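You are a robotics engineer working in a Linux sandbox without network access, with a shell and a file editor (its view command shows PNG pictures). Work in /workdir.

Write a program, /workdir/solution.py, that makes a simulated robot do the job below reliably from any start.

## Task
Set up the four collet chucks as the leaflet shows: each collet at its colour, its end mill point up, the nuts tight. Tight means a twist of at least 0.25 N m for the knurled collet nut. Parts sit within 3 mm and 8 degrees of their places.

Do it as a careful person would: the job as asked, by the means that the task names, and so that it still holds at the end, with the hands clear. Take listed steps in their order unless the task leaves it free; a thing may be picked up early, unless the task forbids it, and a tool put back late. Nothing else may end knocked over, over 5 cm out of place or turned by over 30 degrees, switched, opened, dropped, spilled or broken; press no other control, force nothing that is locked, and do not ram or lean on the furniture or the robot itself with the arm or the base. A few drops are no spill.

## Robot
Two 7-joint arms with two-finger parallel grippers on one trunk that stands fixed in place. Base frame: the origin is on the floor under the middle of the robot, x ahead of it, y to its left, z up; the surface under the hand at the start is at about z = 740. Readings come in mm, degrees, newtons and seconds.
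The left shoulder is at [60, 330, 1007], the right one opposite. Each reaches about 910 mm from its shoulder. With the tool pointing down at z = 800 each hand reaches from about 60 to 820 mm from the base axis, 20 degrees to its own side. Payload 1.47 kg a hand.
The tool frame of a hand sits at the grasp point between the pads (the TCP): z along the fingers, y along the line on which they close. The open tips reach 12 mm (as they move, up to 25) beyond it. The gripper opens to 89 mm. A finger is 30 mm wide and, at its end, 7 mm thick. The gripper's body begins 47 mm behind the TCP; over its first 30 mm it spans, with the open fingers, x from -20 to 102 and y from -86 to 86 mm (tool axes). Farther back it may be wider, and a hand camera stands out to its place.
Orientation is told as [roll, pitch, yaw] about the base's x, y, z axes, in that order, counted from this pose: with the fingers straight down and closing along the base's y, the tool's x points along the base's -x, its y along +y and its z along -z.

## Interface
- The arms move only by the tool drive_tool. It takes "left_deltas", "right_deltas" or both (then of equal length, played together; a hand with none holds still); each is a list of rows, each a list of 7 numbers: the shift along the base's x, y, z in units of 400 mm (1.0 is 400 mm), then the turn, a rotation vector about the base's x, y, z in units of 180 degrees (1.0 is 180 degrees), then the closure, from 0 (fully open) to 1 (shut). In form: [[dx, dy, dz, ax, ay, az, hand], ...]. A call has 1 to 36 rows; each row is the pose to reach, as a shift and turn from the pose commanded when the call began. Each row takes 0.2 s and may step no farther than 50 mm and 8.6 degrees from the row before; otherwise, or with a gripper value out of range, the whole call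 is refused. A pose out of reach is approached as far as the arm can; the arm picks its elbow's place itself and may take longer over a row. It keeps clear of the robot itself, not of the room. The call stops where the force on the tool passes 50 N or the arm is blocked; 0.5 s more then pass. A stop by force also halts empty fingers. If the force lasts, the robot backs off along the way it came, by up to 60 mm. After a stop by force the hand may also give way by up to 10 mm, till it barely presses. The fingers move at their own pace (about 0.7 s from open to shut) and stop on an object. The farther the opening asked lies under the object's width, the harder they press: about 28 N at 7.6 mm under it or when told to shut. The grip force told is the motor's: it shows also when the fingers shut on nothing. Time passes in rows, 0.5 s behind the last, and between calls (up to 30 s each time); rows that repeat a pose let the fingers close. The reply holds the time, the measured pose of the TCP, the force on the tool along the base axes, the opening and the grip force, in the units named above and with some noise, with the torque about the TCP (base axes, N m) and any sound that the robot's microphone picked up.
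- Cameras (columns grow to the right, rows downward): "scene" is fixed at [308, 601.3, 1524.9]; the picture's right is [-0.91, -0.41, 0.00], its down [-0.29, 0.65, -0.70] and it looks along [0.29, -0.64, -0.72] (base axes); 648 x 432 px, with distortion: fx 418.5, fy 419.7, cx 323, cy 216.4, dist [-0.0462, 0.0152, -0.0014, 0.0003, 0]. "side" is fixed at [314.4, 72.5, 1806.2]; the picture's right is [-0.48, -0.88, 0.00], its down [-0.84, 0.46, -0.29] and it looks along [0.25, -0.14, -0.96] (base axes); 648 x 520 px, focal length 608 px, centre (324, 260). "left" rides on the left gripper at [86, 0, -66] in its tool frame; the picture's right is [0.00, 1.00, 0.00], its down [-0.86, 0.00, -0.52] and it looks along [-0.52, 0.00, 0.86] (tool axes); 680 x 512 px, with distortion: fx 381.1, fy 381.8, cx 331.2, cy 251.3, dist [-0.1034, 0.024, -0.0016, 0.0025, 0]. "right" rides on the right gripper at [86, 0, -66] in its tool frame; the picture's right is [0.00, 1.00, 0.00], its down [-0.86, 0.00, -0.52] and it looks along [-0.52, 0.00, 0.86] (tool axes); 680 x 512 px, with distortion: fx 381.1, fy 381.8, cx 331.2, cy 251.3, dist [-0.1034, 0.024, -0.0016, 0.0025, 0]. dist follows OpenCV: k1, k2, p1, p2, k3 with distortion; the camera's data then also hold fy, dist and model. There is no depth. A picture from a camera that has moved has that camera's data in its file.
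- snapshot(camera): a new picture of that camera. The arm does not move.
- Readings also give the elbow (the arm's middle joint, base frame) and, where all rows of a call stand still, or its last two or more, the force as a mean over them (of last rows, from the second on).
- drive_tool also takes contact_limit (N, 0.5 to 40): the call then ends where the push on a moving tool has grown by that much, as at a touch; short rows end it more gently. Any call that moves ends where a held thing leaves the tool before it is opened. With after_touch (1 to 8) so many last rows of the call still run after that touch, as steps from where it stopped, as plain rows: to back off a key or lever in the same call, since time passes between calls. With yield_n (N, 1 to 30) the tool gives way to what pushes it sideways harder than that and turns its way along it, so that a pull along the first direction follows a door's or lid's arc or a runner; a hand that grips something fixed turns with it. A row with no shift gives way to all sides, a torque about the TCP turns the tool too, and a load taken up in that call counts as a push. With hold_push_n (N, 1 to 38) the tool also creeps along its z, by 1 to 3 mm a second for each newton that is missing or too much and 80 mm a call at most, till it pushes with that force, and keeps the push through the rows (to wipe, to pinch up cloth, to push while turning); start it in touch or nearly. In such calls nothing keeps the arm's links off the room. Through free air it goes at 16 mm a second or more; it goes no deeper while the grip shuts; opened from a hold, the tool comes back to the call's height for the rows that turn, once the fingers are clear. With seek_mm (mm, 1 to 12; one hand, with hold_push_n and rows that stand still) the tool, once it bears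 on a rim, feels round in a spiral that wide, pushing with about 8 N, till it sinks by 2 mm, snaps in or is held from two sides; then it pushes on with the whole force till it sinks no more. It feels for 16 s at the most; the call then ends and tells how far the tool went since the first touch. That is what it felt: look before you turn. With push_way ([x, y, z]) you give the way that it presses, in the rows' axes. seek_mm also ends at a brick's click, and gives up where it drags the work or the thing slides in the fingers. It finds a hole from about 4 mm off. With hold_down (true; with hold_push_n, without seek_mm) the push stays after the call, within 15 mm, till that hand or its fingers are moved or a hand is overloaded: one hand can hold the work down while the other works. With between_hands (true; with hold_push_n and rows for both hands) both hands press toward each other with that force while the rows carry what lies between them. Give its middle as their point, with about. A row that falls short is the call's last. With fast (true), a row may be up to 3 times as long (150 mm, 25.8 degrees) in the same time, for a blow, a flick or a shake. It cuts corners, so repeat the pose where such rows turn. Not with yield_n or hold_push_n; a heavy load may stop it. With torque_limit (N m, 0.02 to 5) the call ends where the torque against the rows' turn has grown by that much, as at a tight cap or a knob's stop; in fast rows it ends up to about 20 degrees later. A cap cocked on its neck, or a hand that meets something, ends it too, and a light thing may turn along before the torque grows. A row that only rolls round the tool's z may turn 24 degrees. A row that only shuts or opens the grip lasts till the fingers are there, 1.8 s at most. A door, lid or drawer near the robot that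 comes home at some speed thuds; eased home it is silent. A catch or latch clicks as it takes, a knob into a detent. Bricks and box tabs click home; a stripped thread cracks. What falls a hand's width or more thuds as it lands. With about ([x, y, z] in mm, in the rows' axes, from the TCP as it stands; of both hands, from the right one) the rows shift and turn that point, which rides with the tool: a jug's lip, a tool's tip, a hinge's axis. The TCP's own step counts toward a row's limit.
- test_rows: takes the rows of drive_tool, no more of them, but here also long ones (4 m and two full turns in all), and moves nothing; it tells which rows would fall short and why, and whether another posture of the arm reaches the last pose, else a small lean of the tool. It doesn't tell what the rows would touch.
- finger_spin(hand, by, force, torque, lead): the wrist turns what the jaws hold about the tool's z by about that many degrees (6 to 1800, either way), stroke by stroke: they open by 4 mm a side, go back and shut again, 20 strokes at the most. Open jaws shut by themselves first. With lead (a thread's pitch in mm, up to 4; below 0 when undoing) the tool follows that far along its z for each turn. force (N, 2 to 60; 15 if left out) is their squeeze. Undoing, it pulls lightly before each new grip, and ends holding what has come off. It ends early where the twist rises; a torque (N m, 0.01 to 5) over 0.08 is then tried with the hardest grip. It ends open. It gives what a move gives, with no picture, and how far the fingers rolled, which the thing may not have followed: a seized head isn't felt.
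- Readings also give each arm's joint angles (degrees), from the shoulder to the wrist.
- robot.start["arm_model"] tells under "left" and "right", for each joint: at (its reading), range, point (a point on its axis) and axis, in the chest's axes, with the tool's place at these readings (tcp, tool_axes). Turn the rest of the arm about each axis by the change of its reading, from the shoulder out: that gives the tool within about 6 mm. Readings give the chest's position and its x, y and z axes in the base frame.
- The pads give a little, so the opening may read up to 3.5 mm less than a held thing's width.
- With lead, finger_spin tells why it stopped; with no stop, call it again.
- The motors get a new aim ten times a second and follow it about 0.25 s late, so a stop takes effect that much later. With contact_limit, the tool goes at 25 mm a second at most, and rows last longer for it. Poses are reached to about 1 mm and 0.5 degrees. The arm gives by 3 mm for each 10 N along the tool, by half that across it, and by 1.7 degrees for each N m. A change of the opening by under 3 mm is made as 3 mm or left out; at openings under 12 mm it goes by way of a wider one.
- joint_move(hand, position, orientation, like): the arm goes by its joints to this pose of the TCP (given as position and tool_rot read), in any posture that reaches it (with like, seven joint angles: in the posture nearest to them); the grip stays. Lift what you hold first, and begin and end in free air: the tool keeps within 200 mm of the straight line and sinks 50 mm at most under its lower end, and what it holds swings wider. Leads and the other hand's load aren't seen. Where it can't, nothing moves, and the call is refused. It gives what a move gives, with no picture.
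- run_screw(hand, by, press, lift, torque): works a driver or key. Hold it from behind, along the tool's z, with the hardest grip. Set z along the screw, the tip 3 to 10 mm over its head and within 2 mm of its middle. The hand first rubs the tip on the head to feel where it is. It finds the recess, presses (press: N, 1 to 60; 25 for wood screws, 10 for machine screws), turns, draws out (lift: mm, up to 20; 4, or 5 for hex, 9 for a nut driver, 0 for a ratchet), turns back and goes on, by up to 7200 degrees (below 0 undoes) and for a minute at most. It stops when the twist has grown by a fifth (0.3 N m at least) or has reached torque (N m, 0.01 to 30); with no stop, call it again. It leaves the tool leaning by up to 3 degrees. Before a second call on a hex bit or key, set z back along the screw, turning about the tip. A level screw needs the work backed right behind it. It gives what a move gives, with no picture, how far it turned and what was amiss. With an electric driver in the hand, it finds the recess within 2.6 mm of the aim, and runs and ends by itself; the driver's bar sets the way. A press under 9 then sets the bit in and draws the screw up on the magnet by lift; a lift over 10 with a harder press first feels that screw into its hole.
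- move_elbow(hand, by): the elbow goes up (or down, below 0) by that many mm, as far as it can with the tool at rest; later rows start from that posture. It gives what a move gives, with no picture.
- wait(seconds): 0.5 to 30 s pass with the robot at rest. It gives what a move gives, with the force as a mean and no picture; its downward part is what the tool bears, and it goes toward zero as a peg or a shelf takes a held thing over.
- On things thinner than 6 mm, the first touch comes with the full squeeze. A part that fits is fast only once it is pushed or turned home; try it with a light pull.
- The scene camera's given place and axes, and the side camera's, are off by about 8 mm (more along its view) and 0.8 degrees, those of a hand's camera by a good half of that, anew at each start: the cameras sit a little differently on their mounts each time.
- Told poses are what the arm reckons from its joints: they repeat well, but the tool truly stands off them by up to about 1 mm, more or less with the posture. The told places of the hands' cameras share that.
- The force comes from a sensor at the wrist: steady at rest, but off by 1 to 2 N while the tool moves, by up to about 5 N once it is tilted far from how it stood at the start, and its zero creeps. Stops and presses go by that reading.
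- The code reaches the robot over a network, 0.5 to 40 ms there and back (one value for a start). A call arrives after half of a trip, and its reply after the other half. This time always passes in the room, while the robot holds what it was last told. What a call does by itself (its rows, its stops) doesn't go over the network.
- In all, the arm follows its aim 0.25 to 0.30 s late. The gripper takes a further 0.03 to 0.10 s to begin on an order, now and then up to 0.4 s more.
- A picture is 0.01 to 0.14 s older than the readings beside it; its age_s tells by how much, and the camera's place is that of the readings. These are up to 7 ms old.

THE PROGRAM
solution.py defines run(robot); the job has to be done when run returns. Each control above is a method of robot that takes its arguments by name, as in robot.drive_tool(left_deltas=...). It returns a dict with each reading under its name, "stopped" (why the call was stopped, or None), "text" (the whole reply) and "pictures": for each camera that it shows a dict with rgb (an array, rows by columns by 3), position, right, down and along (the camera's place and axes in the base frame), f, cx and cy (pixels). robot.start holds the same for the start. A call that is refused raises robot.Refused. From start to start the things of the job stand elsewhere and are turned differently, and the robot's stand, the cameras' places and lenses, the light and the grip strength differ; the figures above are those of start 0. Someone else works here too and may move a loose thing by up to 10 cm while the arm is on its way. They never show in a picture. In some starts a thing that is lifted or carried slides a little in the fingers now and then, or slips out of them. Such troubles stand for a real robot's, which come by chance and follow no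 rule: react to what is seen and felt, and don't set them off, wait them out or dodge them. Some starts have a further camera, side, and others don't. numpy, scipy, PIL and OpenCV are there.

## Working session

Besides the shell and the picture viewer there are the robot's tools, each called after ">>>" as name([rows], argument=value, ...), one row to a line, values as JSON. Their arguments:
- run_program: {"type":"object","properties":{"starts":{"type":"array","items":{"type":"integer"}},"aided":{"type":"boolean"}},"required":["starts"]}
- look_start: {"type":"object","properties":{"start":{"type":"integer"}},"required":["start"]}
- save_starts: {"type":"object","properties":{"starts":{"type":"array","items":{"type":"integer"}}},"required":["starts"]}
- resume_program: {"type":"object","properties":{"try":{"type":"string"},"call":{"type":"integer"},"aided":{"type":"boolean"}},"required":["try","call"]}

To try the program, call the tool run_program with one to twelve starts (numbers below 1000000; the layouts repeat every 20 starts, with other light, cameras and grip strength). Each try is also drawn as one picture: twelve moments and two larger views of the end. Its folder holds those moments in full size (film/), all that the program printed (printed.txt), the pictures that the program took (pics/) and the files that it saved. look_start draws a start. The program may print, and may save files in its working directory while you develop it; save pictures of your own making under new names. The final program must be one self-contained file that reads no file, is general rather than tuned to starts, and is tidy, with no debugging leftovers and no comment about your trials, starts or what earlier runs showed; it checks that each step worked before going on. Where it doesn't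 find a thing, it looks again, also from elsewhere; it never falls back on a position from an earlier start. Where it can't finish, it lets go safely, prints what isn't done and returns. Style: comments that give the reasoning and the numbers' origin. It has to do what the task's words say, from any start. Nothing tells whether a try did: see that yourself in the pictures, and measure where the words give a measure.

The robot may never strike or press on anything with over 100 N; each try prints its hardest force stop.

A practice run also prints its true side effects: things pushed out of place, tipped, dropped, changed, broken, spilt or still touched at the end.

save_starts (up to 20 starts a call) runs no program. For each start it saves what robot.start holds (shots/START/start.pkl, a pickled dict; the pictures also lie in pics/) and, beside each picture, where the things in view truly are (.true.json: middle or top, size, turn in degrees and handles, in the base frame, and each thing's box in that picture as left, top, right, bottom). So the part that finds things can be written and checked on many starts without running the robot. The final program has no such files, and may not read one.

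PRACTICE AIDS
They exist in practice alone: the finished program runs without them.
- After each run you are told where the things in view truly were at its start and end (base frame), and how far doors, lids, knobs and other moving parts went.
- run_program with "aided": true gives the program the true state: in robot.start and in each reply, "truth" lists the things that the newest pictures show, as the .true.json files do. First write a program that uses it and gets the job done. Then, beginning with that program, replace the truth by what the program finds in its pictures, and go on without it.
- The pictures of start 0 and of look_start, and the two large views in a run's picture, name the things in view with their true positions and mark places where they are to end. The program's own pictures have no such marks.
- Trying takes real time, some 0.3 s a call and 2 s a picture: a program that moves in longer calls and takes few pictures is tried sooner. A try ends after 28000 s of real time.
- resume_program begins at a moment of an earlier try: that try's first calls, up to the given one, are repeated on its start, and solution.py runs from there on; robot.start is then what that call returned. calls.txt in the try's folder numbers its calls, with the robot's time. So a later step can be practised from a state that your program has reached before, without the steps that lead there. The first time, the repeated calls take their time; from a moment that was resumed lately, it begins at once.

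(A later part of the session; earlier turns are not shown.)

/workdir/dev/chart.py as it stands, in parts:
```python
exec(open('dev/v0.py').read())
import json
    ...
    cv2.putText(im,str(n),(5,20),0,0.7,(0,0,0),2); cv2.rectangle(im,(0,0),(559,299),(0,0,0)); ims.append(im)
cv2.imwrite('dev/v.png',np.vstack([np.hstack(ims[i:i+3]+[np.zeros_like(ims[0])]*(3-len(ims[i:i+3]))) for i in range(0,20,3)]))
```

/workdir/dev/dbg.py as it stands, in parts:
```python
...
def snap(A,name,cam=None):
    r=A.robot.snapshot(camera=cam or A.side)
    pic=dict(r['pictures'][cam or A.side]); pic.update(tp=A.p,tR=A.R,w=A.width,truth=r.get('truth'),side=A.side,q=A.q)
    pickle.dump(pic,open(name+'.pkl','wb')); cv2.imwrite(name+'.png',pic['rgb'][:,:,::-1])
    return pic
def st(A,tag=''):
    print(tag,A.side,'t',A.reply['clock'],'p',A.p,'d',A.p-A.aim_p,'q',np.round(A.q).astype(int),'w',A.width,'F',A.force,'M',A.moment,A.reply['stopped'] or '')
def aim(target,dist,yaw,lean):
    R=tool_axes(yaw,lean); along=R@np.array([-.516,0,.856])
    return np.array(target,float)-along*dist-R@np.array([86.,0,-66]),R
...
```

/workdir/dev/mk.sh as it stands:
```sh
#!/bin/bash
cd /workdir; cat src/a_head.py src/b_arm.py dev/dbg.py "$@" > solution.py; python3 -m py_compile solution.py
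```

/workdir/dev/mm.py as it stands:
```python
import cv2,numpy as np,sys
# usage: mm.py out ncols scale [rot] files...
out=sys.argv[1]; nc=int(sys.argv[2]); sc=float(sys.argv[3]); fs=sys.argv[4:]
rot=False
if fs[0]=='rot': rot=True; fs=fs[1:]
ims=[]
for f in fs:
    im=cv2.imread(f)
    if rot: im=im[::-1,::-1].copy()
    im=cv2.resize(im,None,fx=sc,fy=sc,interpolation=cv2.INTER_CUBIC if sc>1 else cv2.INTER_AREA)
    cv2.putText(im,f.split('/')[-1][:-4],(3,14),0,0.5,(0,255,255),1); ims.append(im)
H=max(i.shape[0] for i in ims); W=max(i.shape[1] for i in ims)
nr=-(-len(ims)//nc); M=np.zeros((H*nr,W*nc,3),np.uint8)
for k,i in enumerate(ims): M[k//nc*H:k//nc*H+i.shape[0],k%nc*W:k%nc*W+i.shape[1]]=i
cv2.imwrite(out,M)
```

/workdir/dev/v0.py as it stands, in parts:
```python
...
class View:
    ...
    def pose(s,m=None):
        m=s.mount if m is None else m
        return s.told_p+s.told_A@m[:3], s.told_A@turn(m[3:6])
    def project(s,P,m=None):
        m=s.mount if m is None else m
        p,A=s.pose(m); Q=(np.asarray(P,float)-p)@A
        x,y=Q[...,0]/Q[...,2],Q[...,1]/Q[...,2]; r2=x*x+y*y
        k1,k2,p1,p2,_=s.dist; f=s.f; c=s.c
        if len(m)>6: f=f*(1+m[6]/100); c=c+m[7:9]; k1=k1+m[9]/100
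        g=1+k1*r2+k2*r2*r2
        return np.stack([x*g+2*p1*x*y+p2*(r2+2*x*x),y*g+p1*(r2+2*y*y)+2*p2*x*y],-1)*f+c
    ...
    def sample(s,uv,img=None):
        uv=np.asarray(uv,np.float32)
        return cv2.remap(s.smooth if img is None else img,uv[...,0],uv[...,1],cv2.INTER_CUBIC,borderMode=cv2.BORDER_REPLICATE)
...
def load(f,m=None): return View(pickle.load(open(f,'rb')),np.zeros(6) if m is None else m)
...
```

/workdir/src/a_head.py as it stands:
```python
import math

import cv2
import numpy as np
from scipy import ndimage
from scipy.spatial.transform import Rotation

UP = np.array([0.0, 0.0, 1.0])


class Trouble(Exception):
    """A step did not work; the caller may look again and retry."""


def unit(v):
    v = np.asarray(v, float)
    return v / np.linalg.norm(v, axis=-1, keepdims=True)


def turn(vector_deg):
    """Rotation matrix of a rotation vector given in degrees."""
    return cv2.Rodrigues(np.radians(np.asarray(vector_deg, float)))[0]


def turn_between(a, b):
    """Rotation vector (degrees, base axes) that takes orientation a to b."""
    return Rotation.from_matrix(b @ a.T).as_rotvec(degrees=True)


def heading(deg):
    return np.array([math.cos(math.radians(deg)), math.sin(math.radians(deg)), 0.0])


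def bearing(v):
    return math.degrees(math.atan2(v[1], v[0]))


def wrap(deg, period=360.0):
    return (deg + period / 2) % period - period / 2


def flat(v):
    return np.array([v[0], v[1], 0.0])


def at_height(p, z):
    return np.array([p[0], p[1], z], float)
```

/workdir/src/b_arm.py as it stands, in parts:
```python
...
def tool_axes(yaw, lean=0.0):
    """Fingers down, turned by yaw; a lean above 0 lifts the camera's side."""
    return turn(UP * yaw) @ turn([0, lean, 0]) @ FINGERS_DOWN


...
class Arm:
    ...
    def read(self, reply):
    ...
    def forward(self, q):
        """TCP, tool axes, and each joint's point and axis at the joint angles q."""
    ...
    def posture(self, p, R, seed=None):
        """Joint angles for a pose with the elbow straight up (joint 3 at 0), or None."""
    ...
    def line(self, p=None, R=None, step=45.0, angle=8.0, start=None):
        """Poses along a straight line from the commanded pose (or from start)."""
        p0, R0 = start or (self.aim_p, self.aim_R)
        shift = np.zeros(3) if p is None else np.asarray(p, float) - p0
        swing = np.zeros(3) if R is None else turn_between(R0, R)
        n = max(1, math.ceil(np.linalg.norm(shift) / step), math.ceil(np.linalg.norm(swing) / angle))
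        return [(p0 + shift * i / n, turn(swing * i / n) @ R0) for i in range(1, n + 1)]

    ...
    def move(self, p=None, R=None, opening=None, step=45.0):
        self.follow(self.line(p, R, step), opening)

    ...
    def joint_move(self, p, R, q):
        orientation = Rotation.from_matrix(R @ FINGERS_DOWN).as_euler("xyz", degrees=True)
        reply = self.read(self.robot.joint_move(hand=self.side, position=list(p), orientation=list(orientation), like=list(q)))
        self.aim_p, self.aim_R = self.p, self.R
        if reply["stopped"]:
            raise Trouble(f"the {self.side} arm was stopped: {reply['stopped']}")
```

View /workdir/dev/m0.png

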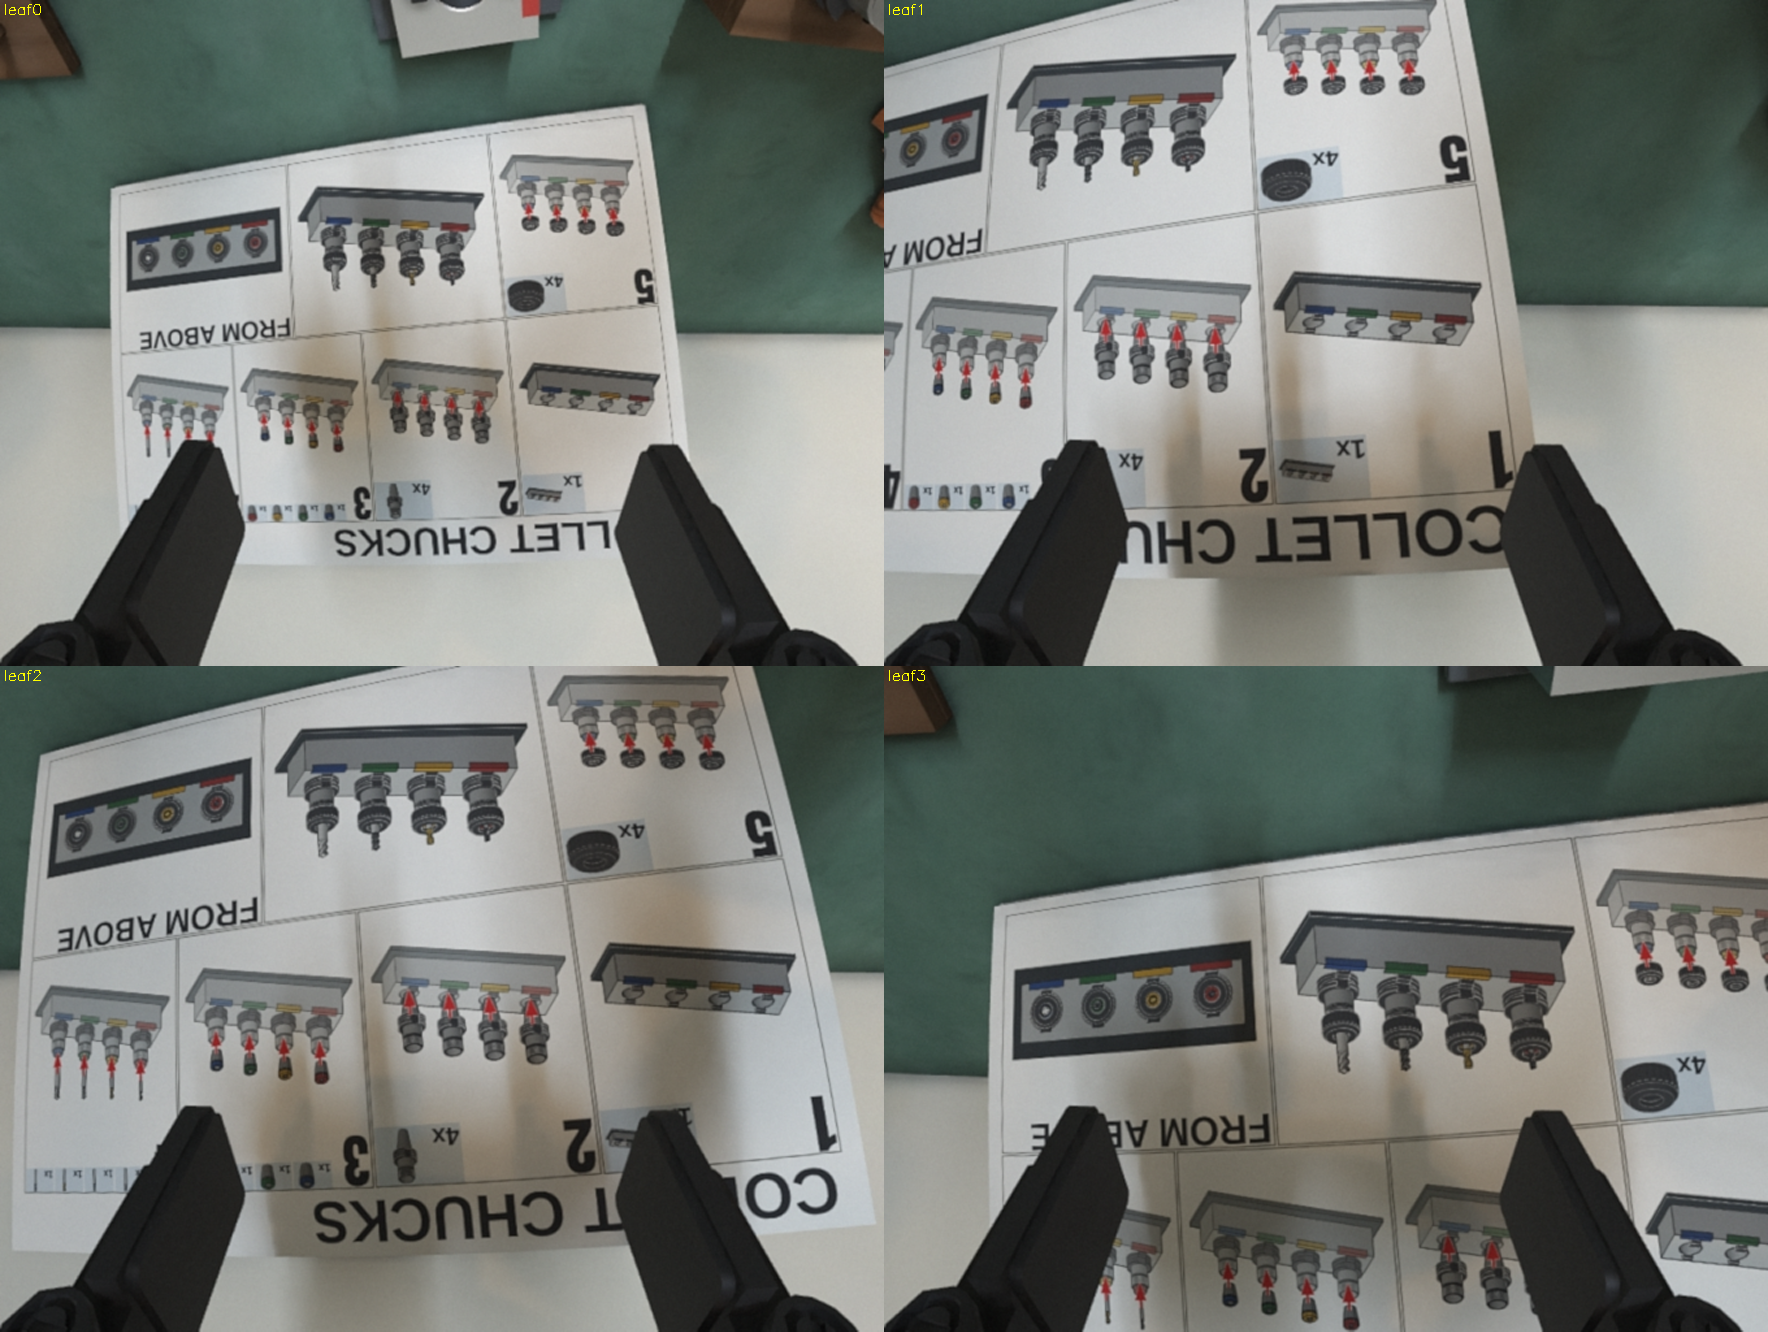

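```bash
cd /workdir && cat > dev/t4.py <<'EOF'
def campose(cam,yaw,lean):
    R=tool_axes(yaw,lean); return np.array(cam,float)-R@np.array([86.,0,-66]),R
def jm(A,p,R):
    q=A.posture(p,R)
    if q is None or abs(q[6])>165: print('no posture',p); return False
    try: A.joint_move(p,R,q)
    except A.robot.Refused as e: print('refused',p,str(e)[:100]); return False
    return True
def run(robot):
    L=Arm(robot,'left'); R=Arm(robot,'right')
    th=robot.start['truth']; pickle.dump(th,open('truth.pk','wb'))
    def home(A):
        s=1 if A.side=='left' else -1
        jm(A,np.array([320,s*340,1060.]),tool_axes(180))
    home(L); home(R)
    B=np.array([t['centre'] for t in th if 'block' in t['name']][0]); B[2]=802
    for A,s in((L,1),(R,-1)):
        for k,(x,y,t) in enumerate([(440,400,30),(640,400,20),(640,230,-10),(640,60,-35),(450,50,-70),(450,230,30)]):
            if jm(A,*campose([x,s*y,1060],180+s*t,31)): snap(A,f'{A.side}_s{k}')
        phi=bearing(B-A.shoulder); d=flat(B-A.shoulder); C=A.shoulder+unit(d)*min(np.linalg.norm(d),620); C[2]=802
        for k,(a,lean,dist) in enumerate([(60,5,230),(120,30,230),(180,0,260),(240,30,230),(300,5,230)]):
            p,Rr=aim(C,dist,phi+a,lean); p[2]=max(p[2],915)
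            if jm(A,p,Rr): snap(A,f'{A.side}_b{k}')
        if A is R:
            T=np.mean([t['centre'] for t in th if 'mill' in t['name']],0); T[0]-=50; T[2]=770
            for k,(dy,yaw,lean,dist) in enumerate([(60,230,20,220),(-60,140,20,220),(0,180,5,230)]):
                p,Rr=aim(T+[0,dy,0],dist,yaw,lean); p[2]=max(p[2],900)
                if jm(A,p,Rr): snap(A,f'{A.side}_o{k}')
        else:
            T=np.mean([t['centre'] for t in th if 'chuck' in t['name']],0); T[2]=830
            for k,(yaw,lean,dist) in enumerate([(230,20,220),(130,20,220),(180,5,230)]):
                p,Rr=aim(T,dist,yaw,lean); p[2]=max(p[2],920)
                if jm(A,p,Rr): snap(A,f'{A.side}_o{k}')
        A.move(at_height(A.aim_p,1000)); home(A)
EOF
dev/mk.sh dev/t4.py
```

```text
(no output)
```

>>> run_program(starts=[0,4,12,18], aided=true)

```text
start 0: the program ran to its end; ended at 79 s after 62 calls; force stops 0; side effects: none; picture: runs/011_start0/film.png
truly, at the start (base frame, mm): setting block middle [551.0, 27.0, 774.0], turned -52.0 degrees; collet chuck middle [530.0, 360.0, 808.0], turned 90.0 degrees; red collet middle [587.0, -246.0, 763.0], turned 90.0 degrees; six millimetre end mill middle [647.0, -314.0, 774.0], turned 90.0 degrees; collet chuck middle [465.0, 300.0, 792.0], turned -55.0 degrees; yellow collet middle [718.0, -431.0, 757.0], turned 86.0 degrees; eight millimetre end mill middle [647.0, -178.0, 777.0], turned 90.0 degrees; collet chuck middle [610.0, 360.0, 808.0], turned 180.0 degrees; green collet middle [587.0, -178.0, 763.0], turned 90.0 degrees; ten millimetre end mill middle [647.0, -382.0, 782.0], turned 90.0 degrees; collet chuck middle [610.0, 280.0, 808.0], turned 90.0 degrees; blue collet middle [587.0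, -314.0, 763.0], turned 90.0 degrees; twelve millimetre end mill middle [647.0, -246.0, 787.0], turned 90.0 degrees; knurled collet nut middle [521.0, -178.0, 767.0], turned 90.0 degrees; knurled collet nut middle [521.0, -246.0, 767.0], turned 90.0 degrees; knurled collet nut middle [473.0, -320.0, 759.0], turned 59.0 degrees
truly, at the end (base frame, mm): setting block middle [551.0, 27.0, 774.0], turned -52.0 degrees; collet chuck middle [530.0, 360.0, 808.0], turned 90.0 degrees; red collet middle [587.0, -246.0, 763.0], turned 90.0 degrees; six millimetre end mill middle [647.0, -314.0, 774.0], turned 90.0 degrees; collet chuck middle [465.0, 300.0, 792.0], turned -55.0 degrees; yellow collet middle [718.0, -431.0, 757.0], turned 86.0 degrees; eight millimetre end mill middle [647.0, -178.0, 777.0], turned 90.0 degrees; collet chuck middle [610.0, 360.0, 808.0], turned 180.0 degrees; green collet middle [587.0, -178.0, 763.0], turned 90.0 degrees; ten millimetre end mill middle [647.0, -382.0, 782.0], turned 90.0 degrees; collet chuck middle [610.0, 280.0, 808.0], turned 90.0 degrees; blue collet middle [587.0, -314.0, 763.0], turned 90.0 degrees; twelve millimetre end mill middle [647.0, -246.0, 787.0], turned 90.0 degrees; knurled collet nut middle [521.0, -178.0, 767.0], turned 90.0 degrees; knurled collet nut middle [521.0, -246.0, 767.0], turned 90.0 degrees; knurled collet nut middle [473.0, -320.0, 759.0], turned 59.0 degrees

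start 4: the program crashed; ended at 6 s after 2 calls; force stops 0; side effects: none; picture: runs/011_start4/film.png
truly, at the start (base frame, mm): setting block middle [564.0, 112.0, 774.0], turned -137.0 degrees; collet chuck middle [580.0, 410.0, 808.0], turned 90.0 degrees; red collet middle [637.0, -196.0, 763.0], turned 90.0 degrees; six millimetre end mill middle [697.0, -264.0, 774.0], turned 90.0 degrees; collet chuck middle [476.0, 355.0, 792.0], turned -43.0 degrees; yellow collet middle [736.0, -435.0, 757.0], turned 101.0 degrees; eight millimetre end mill middle [697.0, -128.0, 777.0], turned 90.0 degrees; collet chuck middle [660.0, 410.0, 808.0], turned 180.0 degrees; green collet middle [637.0, -128.0, 763.0], turned 90.0 degrees; ten millimetre end mill middle [697.0, -332.0, 782.0], turned 90.0 degrees; collet chuck middle [660.0, 330.0, 808.0], turned 90.0 degrees; blue collet middle [637.0, -264.0, 763.0], turned 90.0 degrees; twelve millimetre end mill middle [697.0, -196.0, 787.0], turned 90.0 degrees; knurled collet nut middle [571.0, -128.0, 767.0], turned 90.0 degrees; knurled collet nut middle [480.0, -186.0, 751.0], turned -69.0 degrees; knurled collet nut middle [567.0, -281.0, 767.0], turned -87.0 degrees
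truly, at the end (base frame, mm): setting block middle [564.0, 112.0, 774.0], turned -137.0 degrees; collet chuck middle [580.0, 410.0, 808.0], turned 90.0 degrees; red collet middle [637.0, -196.0, 763.0], turned 90.0 degrees; six millimetre end mill middle [697.0, -264.0, 774.0], turned 90.0 degrees; collet chuck middle [476.0, 355.0, 792.0], turned -43.0 degrees; yellow collet middle [736.0, -435.0, 757.0], turned 101.0 degrees; eight millimetre end mill middle [697.0, -128.0, 777.0], turned 90.0 degrees; collet chuck middle [660.0, 410.0, 808.0], turned 180.0 degrees; green collet middle [637.0, -128.0, 763.0], turned 90.0 degrees; ten millimetre end mill middle [697.0, -332.0, 782.0], turned 90.0 degrees; collet chuck middle [660.0, 330.0, 808.0], turned 90.0 degrees; blue collet middle [637.0, -264.0, 763.0], turned 90.0 degrees; twelve millimetre end mill middle [697.0, -196.0, 787.0], turned 90.0 degrees; knurled collet nut middle [571.0, -128.0, 767.0], turned 90.0 degrees; knurled collet nut middle [480.0, -186.0, 751.0], turned -69.0 degrees; knurled collet nut middle [567.0, -281.0, 767.0], turned -87.0 degrees
Traceback (most recent call last):
  File "solution.py", line 250, in run
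    home(L); home(R)
             ~~~~^^^
  File "solution.py", line 249, in home
    jm(A,np.array([320,s*340,1060.]),tool_axes(180))
    ~~^^^^^^^^^^^^^^^^^^^^^^^^^^^^^^^^^^^^^^^^^^^^^^
  File "solution.py", line 241, in jm
    try: A.joint_move(p,R,q)
         ~~~~~~~~~~~~^^^^^^^
  File "solution.py", line 197, in joint_move
    raise Trouble(f"the {self.side} arm was stopped: {reply['stopped']}")
<run_path>.Trouble: the right arm was stopped: stopped (right hand): the arm was blocked (forearm on something outside); the commanded pose is now the measured one

start 12: the program ran to its end; ended at 79 s after 62 calls; force stops 0; side effects: none; picture: runs/011_start12/film.png
truly, at the start (base frame, mm): setting block middle [586.0, 91.0, 774.0], turned 10.0 degrees; collet chuck middle [571.0, 425.0, 808.0], turned 95.0 degrees; red collet middle [637.0, -196.0, 763.0], turned 90.0 degrees; six millimetre end mill middle [697.0, -264.0, 774.0], turned 90.0 degrees; collet chuck middle [506.0, 315.0, 763.0], turned -75.0 degrees; yellow collet middle [771.0, -371.0, 757.0], turned 120.0 degrees; eight millimetre end mill middle [697.0, -128.0, 777.0], turned 90.0 degrees; collet chuck middle [651.0, 433.0, 808.0], turned -175.0 degrees; green collet middle [637.0, -128.0, 763.0], turned 90.0 degrees; ten millimetre end mill middle [697.0, -332.0, 782.0], turned 90.0 degrees; collet chuck middle [658.0, 353.0, 808.0], turned 95.0 degrees; blue collet middle [637.0, -264.0, 763.0], turned 90.0 degrees; twelve millimetre end mill middle [697.0, -196.0, 787.0], turned 90.0 degrees; knurled collet nut middle [571.0, -128.0, 767.0], turned 90.0 degrees; knurled collet nut middle [570.0, -210.0, 767.0], turned -101.0 degrees; knurled collet nut middle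 [553.0, -285.0, 767.0], turned -74.0 degrees
truly, at the end (base frame, mm): setting block middle [586.0, 91.0, 774.0], turned 10.0 degrees; collet chuck middle [571.0, 425.0, 808.0], turned 95.0 degrees; red collet middle [637.0, -196.0, 763.0], turned 90.0 degrees; six millimetre end mill middle [697.0, -264.0, 774.0], turned 90.0 degrees; collet chuck middle [506.0, 315.0, 763.0], turned -75.0 degrees; yellow collet middle [771.0, -371.0, 757.0], turned 120.0 degrees; eight millimetre end mill middle [697.0, -128.0, 777.0], turned 90.0 degrees; collet chuck middle [651.0, 433.0, 808.0], turned -175.0 degrees; green collet middle [637.0, -128.0, 763.0], turned 90.0 degrees; ten millimetre end mill middle [697.0, -332.0, 782.0], turned 90.0 degrees; collet chuck middle [658.0, 353.0, 808.0], turned 95.0 degrees; blue collet middle [637.0, -264.0, 763.0], turned 90.0 degrees; twelve millimetre end mill middle [697.0, -196.0, 787.0], turned 90.0 degrees; knurled collet nut middle [571.0, -128.0, 767.0], turned 90.0 degrees; knurled collet nut middle [570.0, -210.0, 767.0], turned -101.0 degrees; knurled collet nut middle [553.0, -285.0, 767.0], turned -74.0 degrees

start 18: the program ran to its end; ended at 75 s after 62 calls; force stops 0; side effects: none; picture: runs/011_start18/film.png
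truly, at the start (base frame, mm): setting block middle [569.0, -74.0, 774.0], turned -6.0 degrees; collet chuck middle [562.0, 254.0, 808.0], turned 92.0 degrees; red collet middle [638.0, -334.0, 763.0], turned 89.0 degrees; six millimetre end mill middle [696.0, -403.0, 774.0], turned 89.0 degrees; collet chuck middle [565.0, 174.0, 808.0], turned -178.0 degrees; yellow collet middle [635.0, -470.0, 763.0], turned 89.0 degrees; eight millimetre end mill middle [700.0, -267.0, 777.0], turned 89.0 degrees; collet chuck middle [642.0, 257.0, 808.0], turned -178.0 degrees; green collet middle [658.0, -224.0, 757.0], turned -134.0 degrees; ten millimetre end mill middle [695.0, -471.0, 782.0], turned 89.0 degrees; collet chuck middle [709.0, 39.0, 763.0], turned -172.0 degrees; blue collet middle [636.0, -402.0, 763.0], turned 89.0 degrees; twelve millimetre end mill middle [698.0, -335.0, 787.0], turned 89.0 degrees; knurled collet nut middle [586.0, -244.0, 767.0], turned -25.0 degrees; knurled collet nut middle [572.0, -332.0, 767.0], turned 89.0 degrees; knurled collet nut middle [490.0, -392.0, 751.0], turned 59.0 degrees
truly, at the end (base frame, mm): setting block middle [569.0, -74.0, 774.0], turned -6.0 degrees; collet chuck middle [562.0, 254.0, 808.0], turned 92.0 degrees; red collet middle [638.0, -334.0, 763.0], turned 89.0 degrees; six millimetre end mill middle [696.0, -403.0, 774.0], turned 89.0 degrees; collet chuck middle [565.0, 174.0, 808.0], turned -178.0 degrees; yellow collet middle [635.0, -470.0, 763.0], turned 89.0 degrees; eight millimetre end mill middle [700.0, -267.0, 777.0], turned 89.0 degrees; collet chuck middle [642.0, 257.0, 808.0], turned -178.0 degrees; green collet middle [658.0, -224.0, 757.0], turned -134.0 degrees; ten millimetre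 end mill middle [695.0, -471.0, 782.0], turned 89.0 degrees; collet chuck middle [709.0, 39.0, 763.0], turned -172.0 degrees; blue collet middle [636.0, -402.0, 763.0], turned 89.0 degrees; twelve millimetre end mill middle [698.0, -335.0, 787.0], turned 89.0 degrees; knurled collet nut middle [586.0, -244.0, 767.0], turned -25.0 degrees; knurled collet nut middle [572.0, -332.0, 767.0], turned 89.0 degrees; knurled collet nut middle [490.0, -392.0, 751.0], turned 59.0 degrees
```

```bash
ls /workdir/runs; du -sh /workdir/runs; df -h /workdir | tail -1
```

```text
002_start16
003_start16
004_start16
005_start19
006_start19
007_start16
008_start16
009_start16
010_start16
011_start0
011_start12
011_start18
011_start4
517M	/workdir/runs
/dev/vda        252G  2.1G   80G   3% /
```

```bash
cd /workdir && python3 - <<'EOF'
import pickle,numpy as np
for n in range(20):
    s=pickle.load(open(f'shots/{n}/start.pkl','rb'))
    print(n,*[ (np.round(s[a+'_position']).astype(int).tolist(),np.round(s[a+'_joint angles']).astype(int).tolist(),np.round(s[a+'_elbow']).astype(int).tolist()) for a in('left','right')])
print(s['arm_model']['right']['range'])
EOF
cat runs/011_start4/calls.txt
```

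```text
0 ([386, 63, 1096], [37, -11, 2, 108, 0, 83, -141], [56, 331, 1305]) ([366, -366, 1107], [-63, -44, 35, 122, 24, 96, 146], [9, -162, 1247])
1 ([446, 122, 1014], [42, -8, -13, 117, -2, 70, -150], [77, 331, 1304]) ([396, -239, 1085], [18, -25, -2, 122, -1, 83, -164], [-13, -356, 1294])
2 ([461, -37, 1042], [32, 13, 12, 89, -3, 79, -136], [153, 259, 1281]) ([454, -465, 1008], [-67, -16, 43, 122, 12, 70, 151], [75, -273, 1299])
3 ([460, 55, 1003], [27, 2, 8, 109, 0, 69, -145], [111, 296, 1298]) ([409, -304, 1051], [-49, -35, 40, 126, 22, 83, 163], [-5, -205, 1269])
4 ([389, 45, 1086], [34, -8, 6, 107, 1, 82, -140], [64, 321, 1304]) ([429, -254, 1091], [45, -22, -26, 116, -10, 84, -159], [28, -395, 1296])
5 ([390, -38, 1051], [43, 3, 5, 100, 0, 77, -132], [106, 281, 1297]) ([397, -405, 1090], [-61, -34, 35, 120, 18, 88, 148], [26, -205, 1275])
6 ([451, 107, 1002], [27, -5, 3, 117, 0, 68, -150], [83, 316, 1303]) ([425, -333, 1034], [-53, -32, 42, 127, 21, 79, 160], [15, -213, 1277])
7 ([459, 56, 1047], [29, 1, 6, 103, 0, 76, -146], [107, 298, 1299]) ([363, -392, 1085], [-60, -41, 32, 126, 20, 90, 146], [3, -178, 1256])
8 ([441, 140, 1059], [48, -11, -20, 113, -4, 78, -150], [68, 348, 1304]) ([440, -303, 1053], [-64, -36, 51, 120, 27, 85, 159], [32, -183, 1264])
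9 ([390, 37, 1081], [33, -7, 8, 106, 1, 81, -139], [67, 316, 1304]) ([421, -365, 1107], [-61, -32, 40, 114, 20, 91, 155], [33, -210, 1278])
10 ([463, 20, 1106], [26, 7, 12, 86, -2, 87, -141], [131, 282, 1292]) ([410, -493, 1060], [-67, -23, 35, 120, 13, 80, 143], [59, -250, 1294])
11 ([458, -63, 1024], [42, 16, 3, 87, -1, 77, -135], [156, 240, 1274]) ([433, -433, 1083], [-70, -26, 43, 115, 18, 85, 148], [61, -228, 1287])
12 ([453, 99, 1049], [28, -5, 3, 109, 0, 76, -150], [84, 315, 1303]) ([391, -297, 1106], [-52, -39, 38, 119, 23, 94, 161], [-9, -190, 1260])
13 ([462, 24, 1032], [25, 5, 13, 100, -1, 75, -142], [125, 287, 1294]) ([448, -457, 1019], [-69, -20, 44, 122, 14, 73, 149], [71, -257, 1295])
14 ([460, 54, 980], [24, 3, 11, 112, -1, 66, -145], [115, 295, 1297]) ([416, -360, 1036], [-56, -33, 40, 128, 21, 79, 155], [18, -208, 1275])
15 ([504, 95, 1033], [6, 5, 23, 101, -2, 75, -151], [130, 302, 1295]) ([371, -278, 1073], [-54, -49, 40, 127, 29, 93, 157], [-26, -153, 1231])
16 ([463, 7, 1066], [25, 8, 15, 92, -2, 81, -140], [135, 280, 1291]) ([420, -359, 1074], [-59, -33, 40, 121, 21, 86, 155], [25, -205, 1275])
17 ([461, -40, 980], [37, 14, 7, 97, -2, 69, -136], [154, 252, 1278]) ([375, -397, 1094], [-62, -39, 34, 123, 20, 91, 146], [15, -184, 1262])
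18 ([463, 17, 1099], [26, 7, 13, 87, -2, 86, -141], [132, 281, 1292]) ([411, -452, 1068], [-74, -30, 42, 120, 20, 84, 142], [61, -210, 1279])
19 ([463, -4, 1109], [30, 10, 11, 81, -2, 89, -139], [144, 269, 1286]) ([375, -272, 1090], [54, -37, -30, 124, -18, 89, -150], [-1, -460, 1268])
[[-175.0, 175.0], [-116.0, 118.0], [-175.0, 175.0], [-3.0, 181.0], [-175.0, 175.0], [-95.0, 178.0], [-175.0, 175.0]]
1 3.5 s joint_move
2 5.8 s joint_move
```

View /workdir/runs/011_start4/film.png

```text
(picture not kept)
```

```bash
cd /workdir && cat > dev/ex9.py <<'EOF'
exec(open('dev/v0.py').read())
ims=[]
X,Y=np.eye(3)[:2]
for n in range(20):
    s=pickle.load(open(f'shots/{n}/start.pkl','rb'))
    v=View(s['pictures']['right'],np.zeros(6))
    o=np.array([600,-450,740.]); w,h,res=600,760,2
    u,vv=np.meshgrid(np.arange(-w/2,w/2,res),np.arange(-h/2,h/2,res)); P=o-u[...,None]*Y-vv[...,None]*X
    p,A=v.pose(); Q=(P-p)@A; uv=v.project(P); ok=(Q[...,2]>0)&(np.hypot(Q[...,0],Q[...,1])<1.3*Q[...,2])&(uv[...,0]>0)&(uv[...,0]<679)&(uv[...,1]>0)&(uv[...,1]<511)
    im=v.sample(uv,v.rgb)*ok[...,None].astype(np.uint8)
    for y in range(-400,-750,-50): x=int((-y-150)/2); cv2.line(im,(x,0),(x,20 if y%100 else 379),(255,255,0),1); cv2.putText(im,str(y),(x-15,35),0,0.3,(255,0,0),1)
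    cv2.putText(im,str(n),(5,20),0,0.7,(255,255,0),2); ims.append(im)
cv2.imwrite('dev/v.png',np.vstack([np.hstack(ims[i:i+5]) for i in range(0,20,5)])[:,:,::-1])
EOF
python3 dev/ex9.py
```

```text
(no output)
```

View /workdir/dev/v.png

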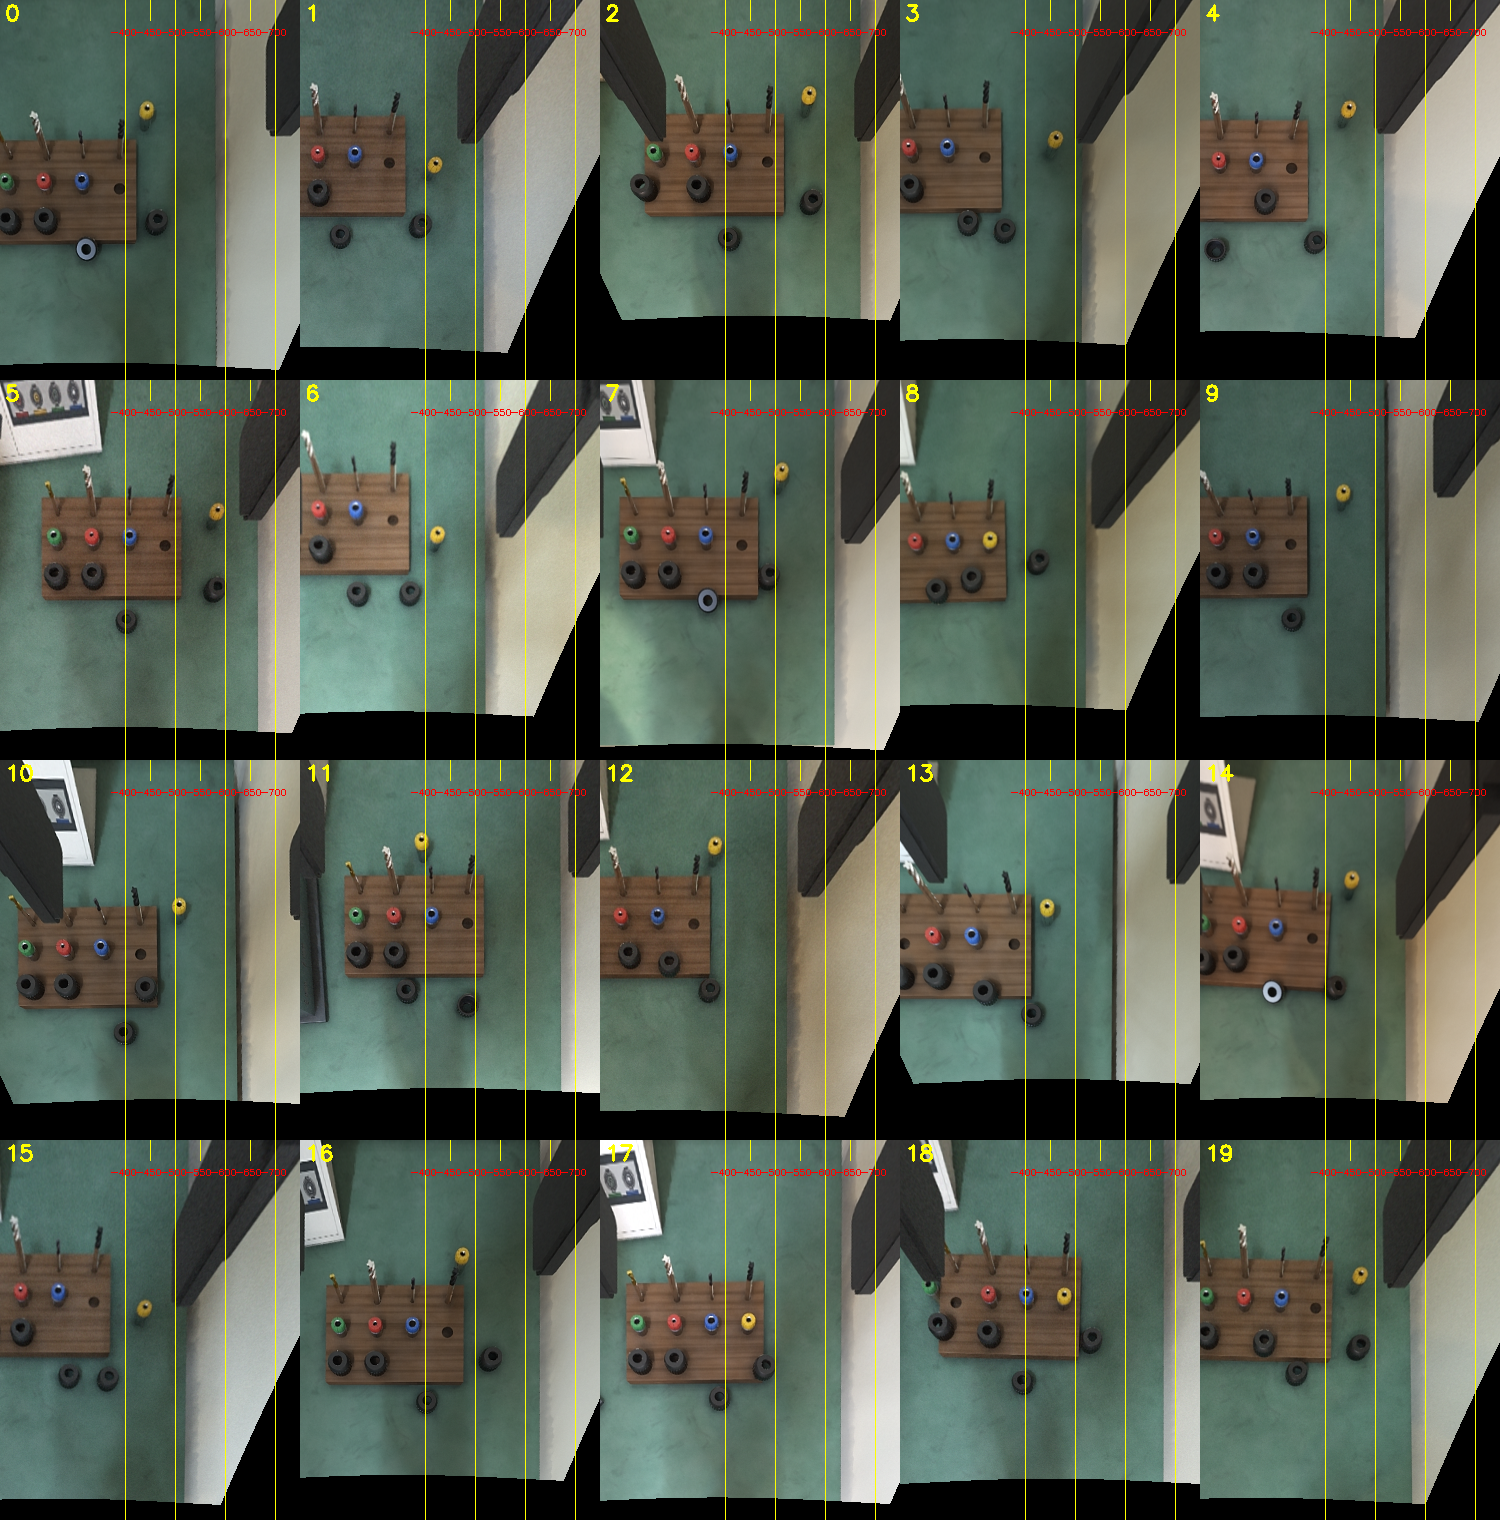

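```bash
cd /workdir && cat > dev/t5.py <<'EOF'
def run(robot):
    L=Arm(robot,'left'); R=Arm(robot,'right')
    p=np.array([400,330,1050.]); L.joint_move(p,tool_axes(180),L.posture(p,tool_axes(180)))
    for k,(p,yaw,lean) in enumerate([([600,0,950],211,0),([620,0,950],211,70)]):
        p=np.array(p,float); T=tool_axes(yaw,lean); R.joint_move(p,T,R.posture(p,T)); st(R)
        pic=snap(R,f'arm{k}','side'); pickle.dump(R.forward(R.q),open(f'fk{k}.pk','wb')); snap(R,f'arm{k}s','scene'); snap(R,f'arm{k}l','left')
EOF
dev/mk.sh dev/t5.py
```

```text
(no output)
```

>>> run_program(starts=[0], aided=true)

```text
start 0: the program ran to its end; ended at 10 s after 9 calls; force stops 0; side effects: none; picture: runs/012_start0/film.png
truly, at the start (base frame, mm): setting block middle [551.0, 27.0, 774.0], turned -52.0 degrees; collet chuck middle [530.0, 360.0, 808.0], turned 90.0 degrees; red collet middle [587.0, -246.0, 763.0], turned 90.0 degrees; six millimetre end mill middle [647.0, -314.0, 774.0], turned 90.0 degrees; collet chuck middle [465.0, 300.0, 792.0], turned -55.0 degrees; yellow collet middle [718.0, -431.0, 757.0], turned 86.0 degrees; eight millimetre end mill middle [647.0, -178.0, 777.0], turned 90.0 degrees; collet chuck middle [610.0, 360.0, 808.0], turned 180.0 degrees; green collet middle [587.0, -178.0, 763.0], turned 90.0 degrees; ten millimetre end mill middle [647.0, -382.0, 782.0], turned 90.0 degrees; collet chuck middle [610.0, 280.0, 808.0], turned 90.0 degrees; blue collet middle [587.0, -314.0, 763.0], turned 90.0 degrees; twelve millimetre end mill middle [647.0, -246.0, 787.0], turned 90.0 degrees; knurled collet nut middle [521.0, -178.0, 767.0], turned 90.0 degrees; knurled collet nut middle [521.0, -246.0, 767.0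], turned 90.0 degrees; knurled collet nut middle [473.0, -320.0, 759.0], turned 59.0 degrees
truly, at the end (base frame, mm): setting block middle [551.0, 27.0, 774.0], turned -52.0 degrees; collet chuck middle [530.0, 360.0, 808.0], turned 90.0 degrees; red collet middle [587.0, -246.0, 763.0], turned 90.0 degrees; six millimetre end mill middle [647.0, -314.0, 774.0], turned 90.0 degrees; collet chuck middle [465.0, 300.0, 792.0], turned -55.0 degrees; yellow collet middle [718.0, -431.0, 757.0], turned 86.0 degrees; eight millimetre end mill middle [647.0, -178.0, 777.0], turned 90.0 degrees; collet chuck middle [610.0, 360.0, 808.0], turned 180.0 degrees; green collet middle [587.0, -178.0, 763.0], turned 90.0 degrees; ten millimetre end mill middle [647.0, -382.0, 782.0], turned 90.0 degrees; collet chuck middle [610.0, 280.0, 808.0], turned 90.0 degrees; blue collet middle [587.0, -314.0, 763.0], turned 90.0 degrees; twelve millimetre end mill middle [647.0, -246.0, 787.0], turned 90.0 degrees; knurled collet nut middle [521.0, -246.0, 767.0], turned 90.0 degrees; knurled collet nut middle [473.0, -320.0, 759.0], turned 59.0 degrees; knurled collet nut middle [527.0, -452.0, 751.0], turned 31.0 degrees
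 right t 7.3 p [600.4  -0.4 950.1] d [0. 0. 0.] q [32 34  0 73  0 73  0] w 88.9 F [0.1 0.3 0.2] M [-0.05  0.01  0.  ] 
 right t 10.4 p [619.4   0.1 949.8] d [0. 0. 0.] q [ 29  27   2 129   0 -46  -1] w 88.9 F [ 0.5 -0.3 -1.3] M [ 0.13 -0.12  0.03]
```

```bash
cd /workdir && cat > dev/ex9.py <<'EOF'
exec(open('dev/v0.py').read())
ims=[]
for k in range(2):
    v=load(f'runs/012_start0/arm{k}.pkl'); tp,tR,pts,ax=pickle.load(open(f'runs/012_start0/fk{k}.pk','rb')); print(pts,tp)
    im=cv2.resize(v.rgb,None,fx=1.4,fy=1.4)
    lat=ax[3]
    chain=[pts[0],pts[3],pts[5],pts[6]]
    for a,b in zip(chain,chain[1:]):
        for t in np.linspace(0,1,4):
            c=a+(b-a)*t
            for d in(-150,-100,-50,0,50,100,150):
                u=v.project(c+lat*d)*1.4; cv2.circle(im,tuple(int(x) for x in u),3,(255,0,0) if d==0 else (0,0,255) if d>0 else (255,160,0),-1)
    print(lat); ims.append(im)
cv2.imwrite('dev/v.png',np.hstack(ims)[:,:,::-1])
EOF
python3 dev/ex9.py
```

```text
[[  60.1  -330.2  1007.  ]
 [  60.1  -330.2  1007.  ]
 [ 199.03 -245.06 1250.49]
 [ 236.4  -222.53 1221.31]
 [ 535.9   -40.92 1196.59]
 [ 535.9   -40.92 1196.59]
 [ 600.87   -1.35 1099.63]] [600.73  -1.08 949.83]
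[-0.52  0.85 -0.  ]
[[  60.1  -330.2  1007.  ]
 [  60.1  -330.2  1007.  ]
 [ 177.19 -265.29 1267.6 ]
 [ 217.37 -241.49 1243.64]
 [ 397.96 -131.97  963.12]
 [ 397.96 -131.97  963.12]
 [ 498.89  -72.44 1001.25]] [619.65  -0.24 949.82]
[-0.5   0.86  0.01]
```

View /workdir/dev/v.png

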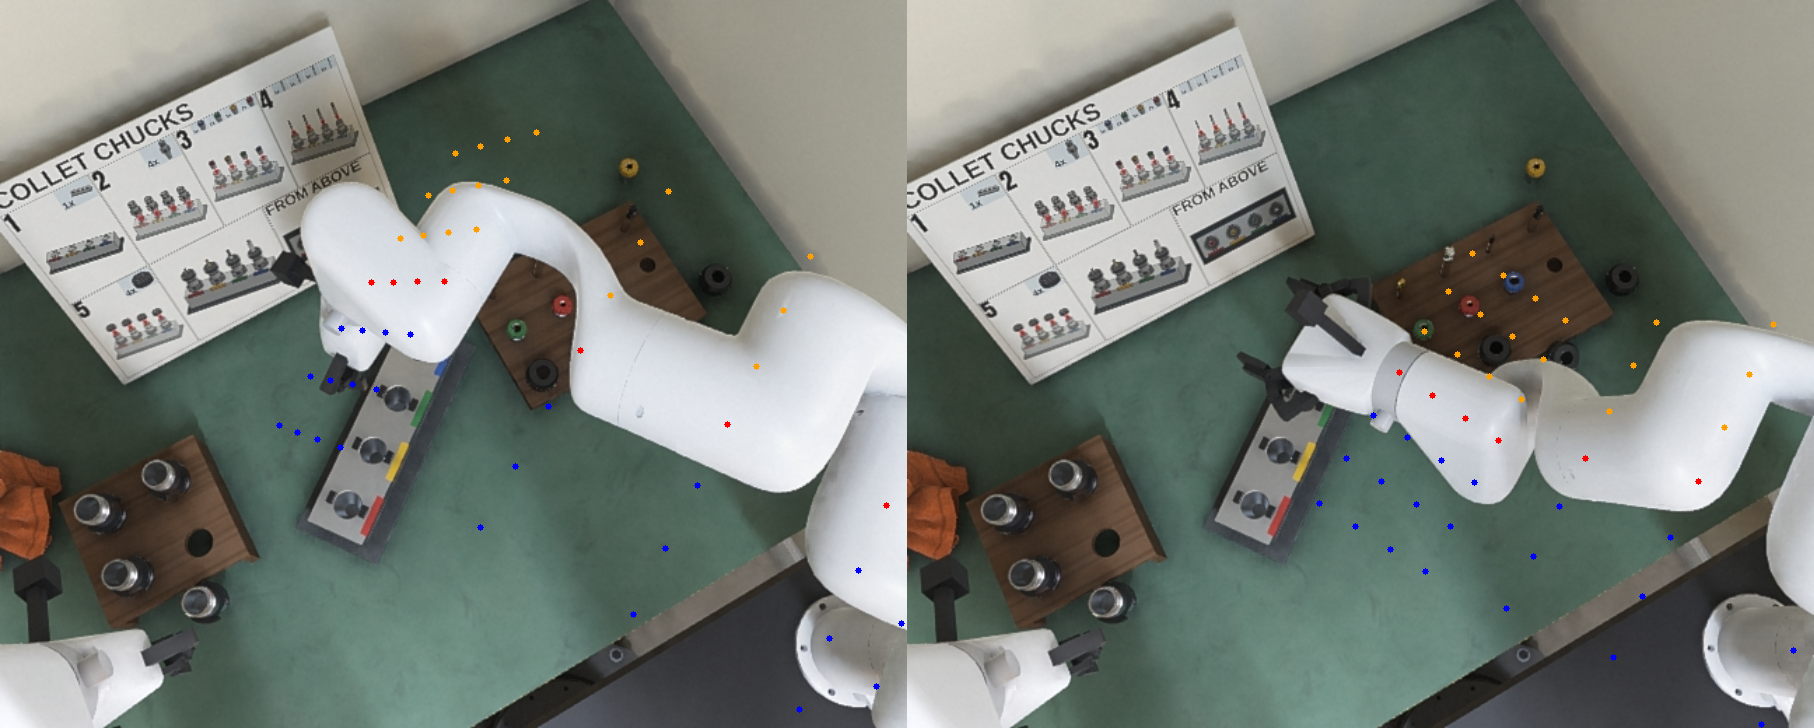

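```bash
cd /workdir && python3 dev/mm.py dev/m0.png 4 0.62 runs/011_start12/left_s{0,1,2,3,4,5}.png runs/011_start12/right_s{0,1,2,3,4,5}.png runs/011_start18/right_b{0,1,2,4}.png
```

```text
(no output)
```

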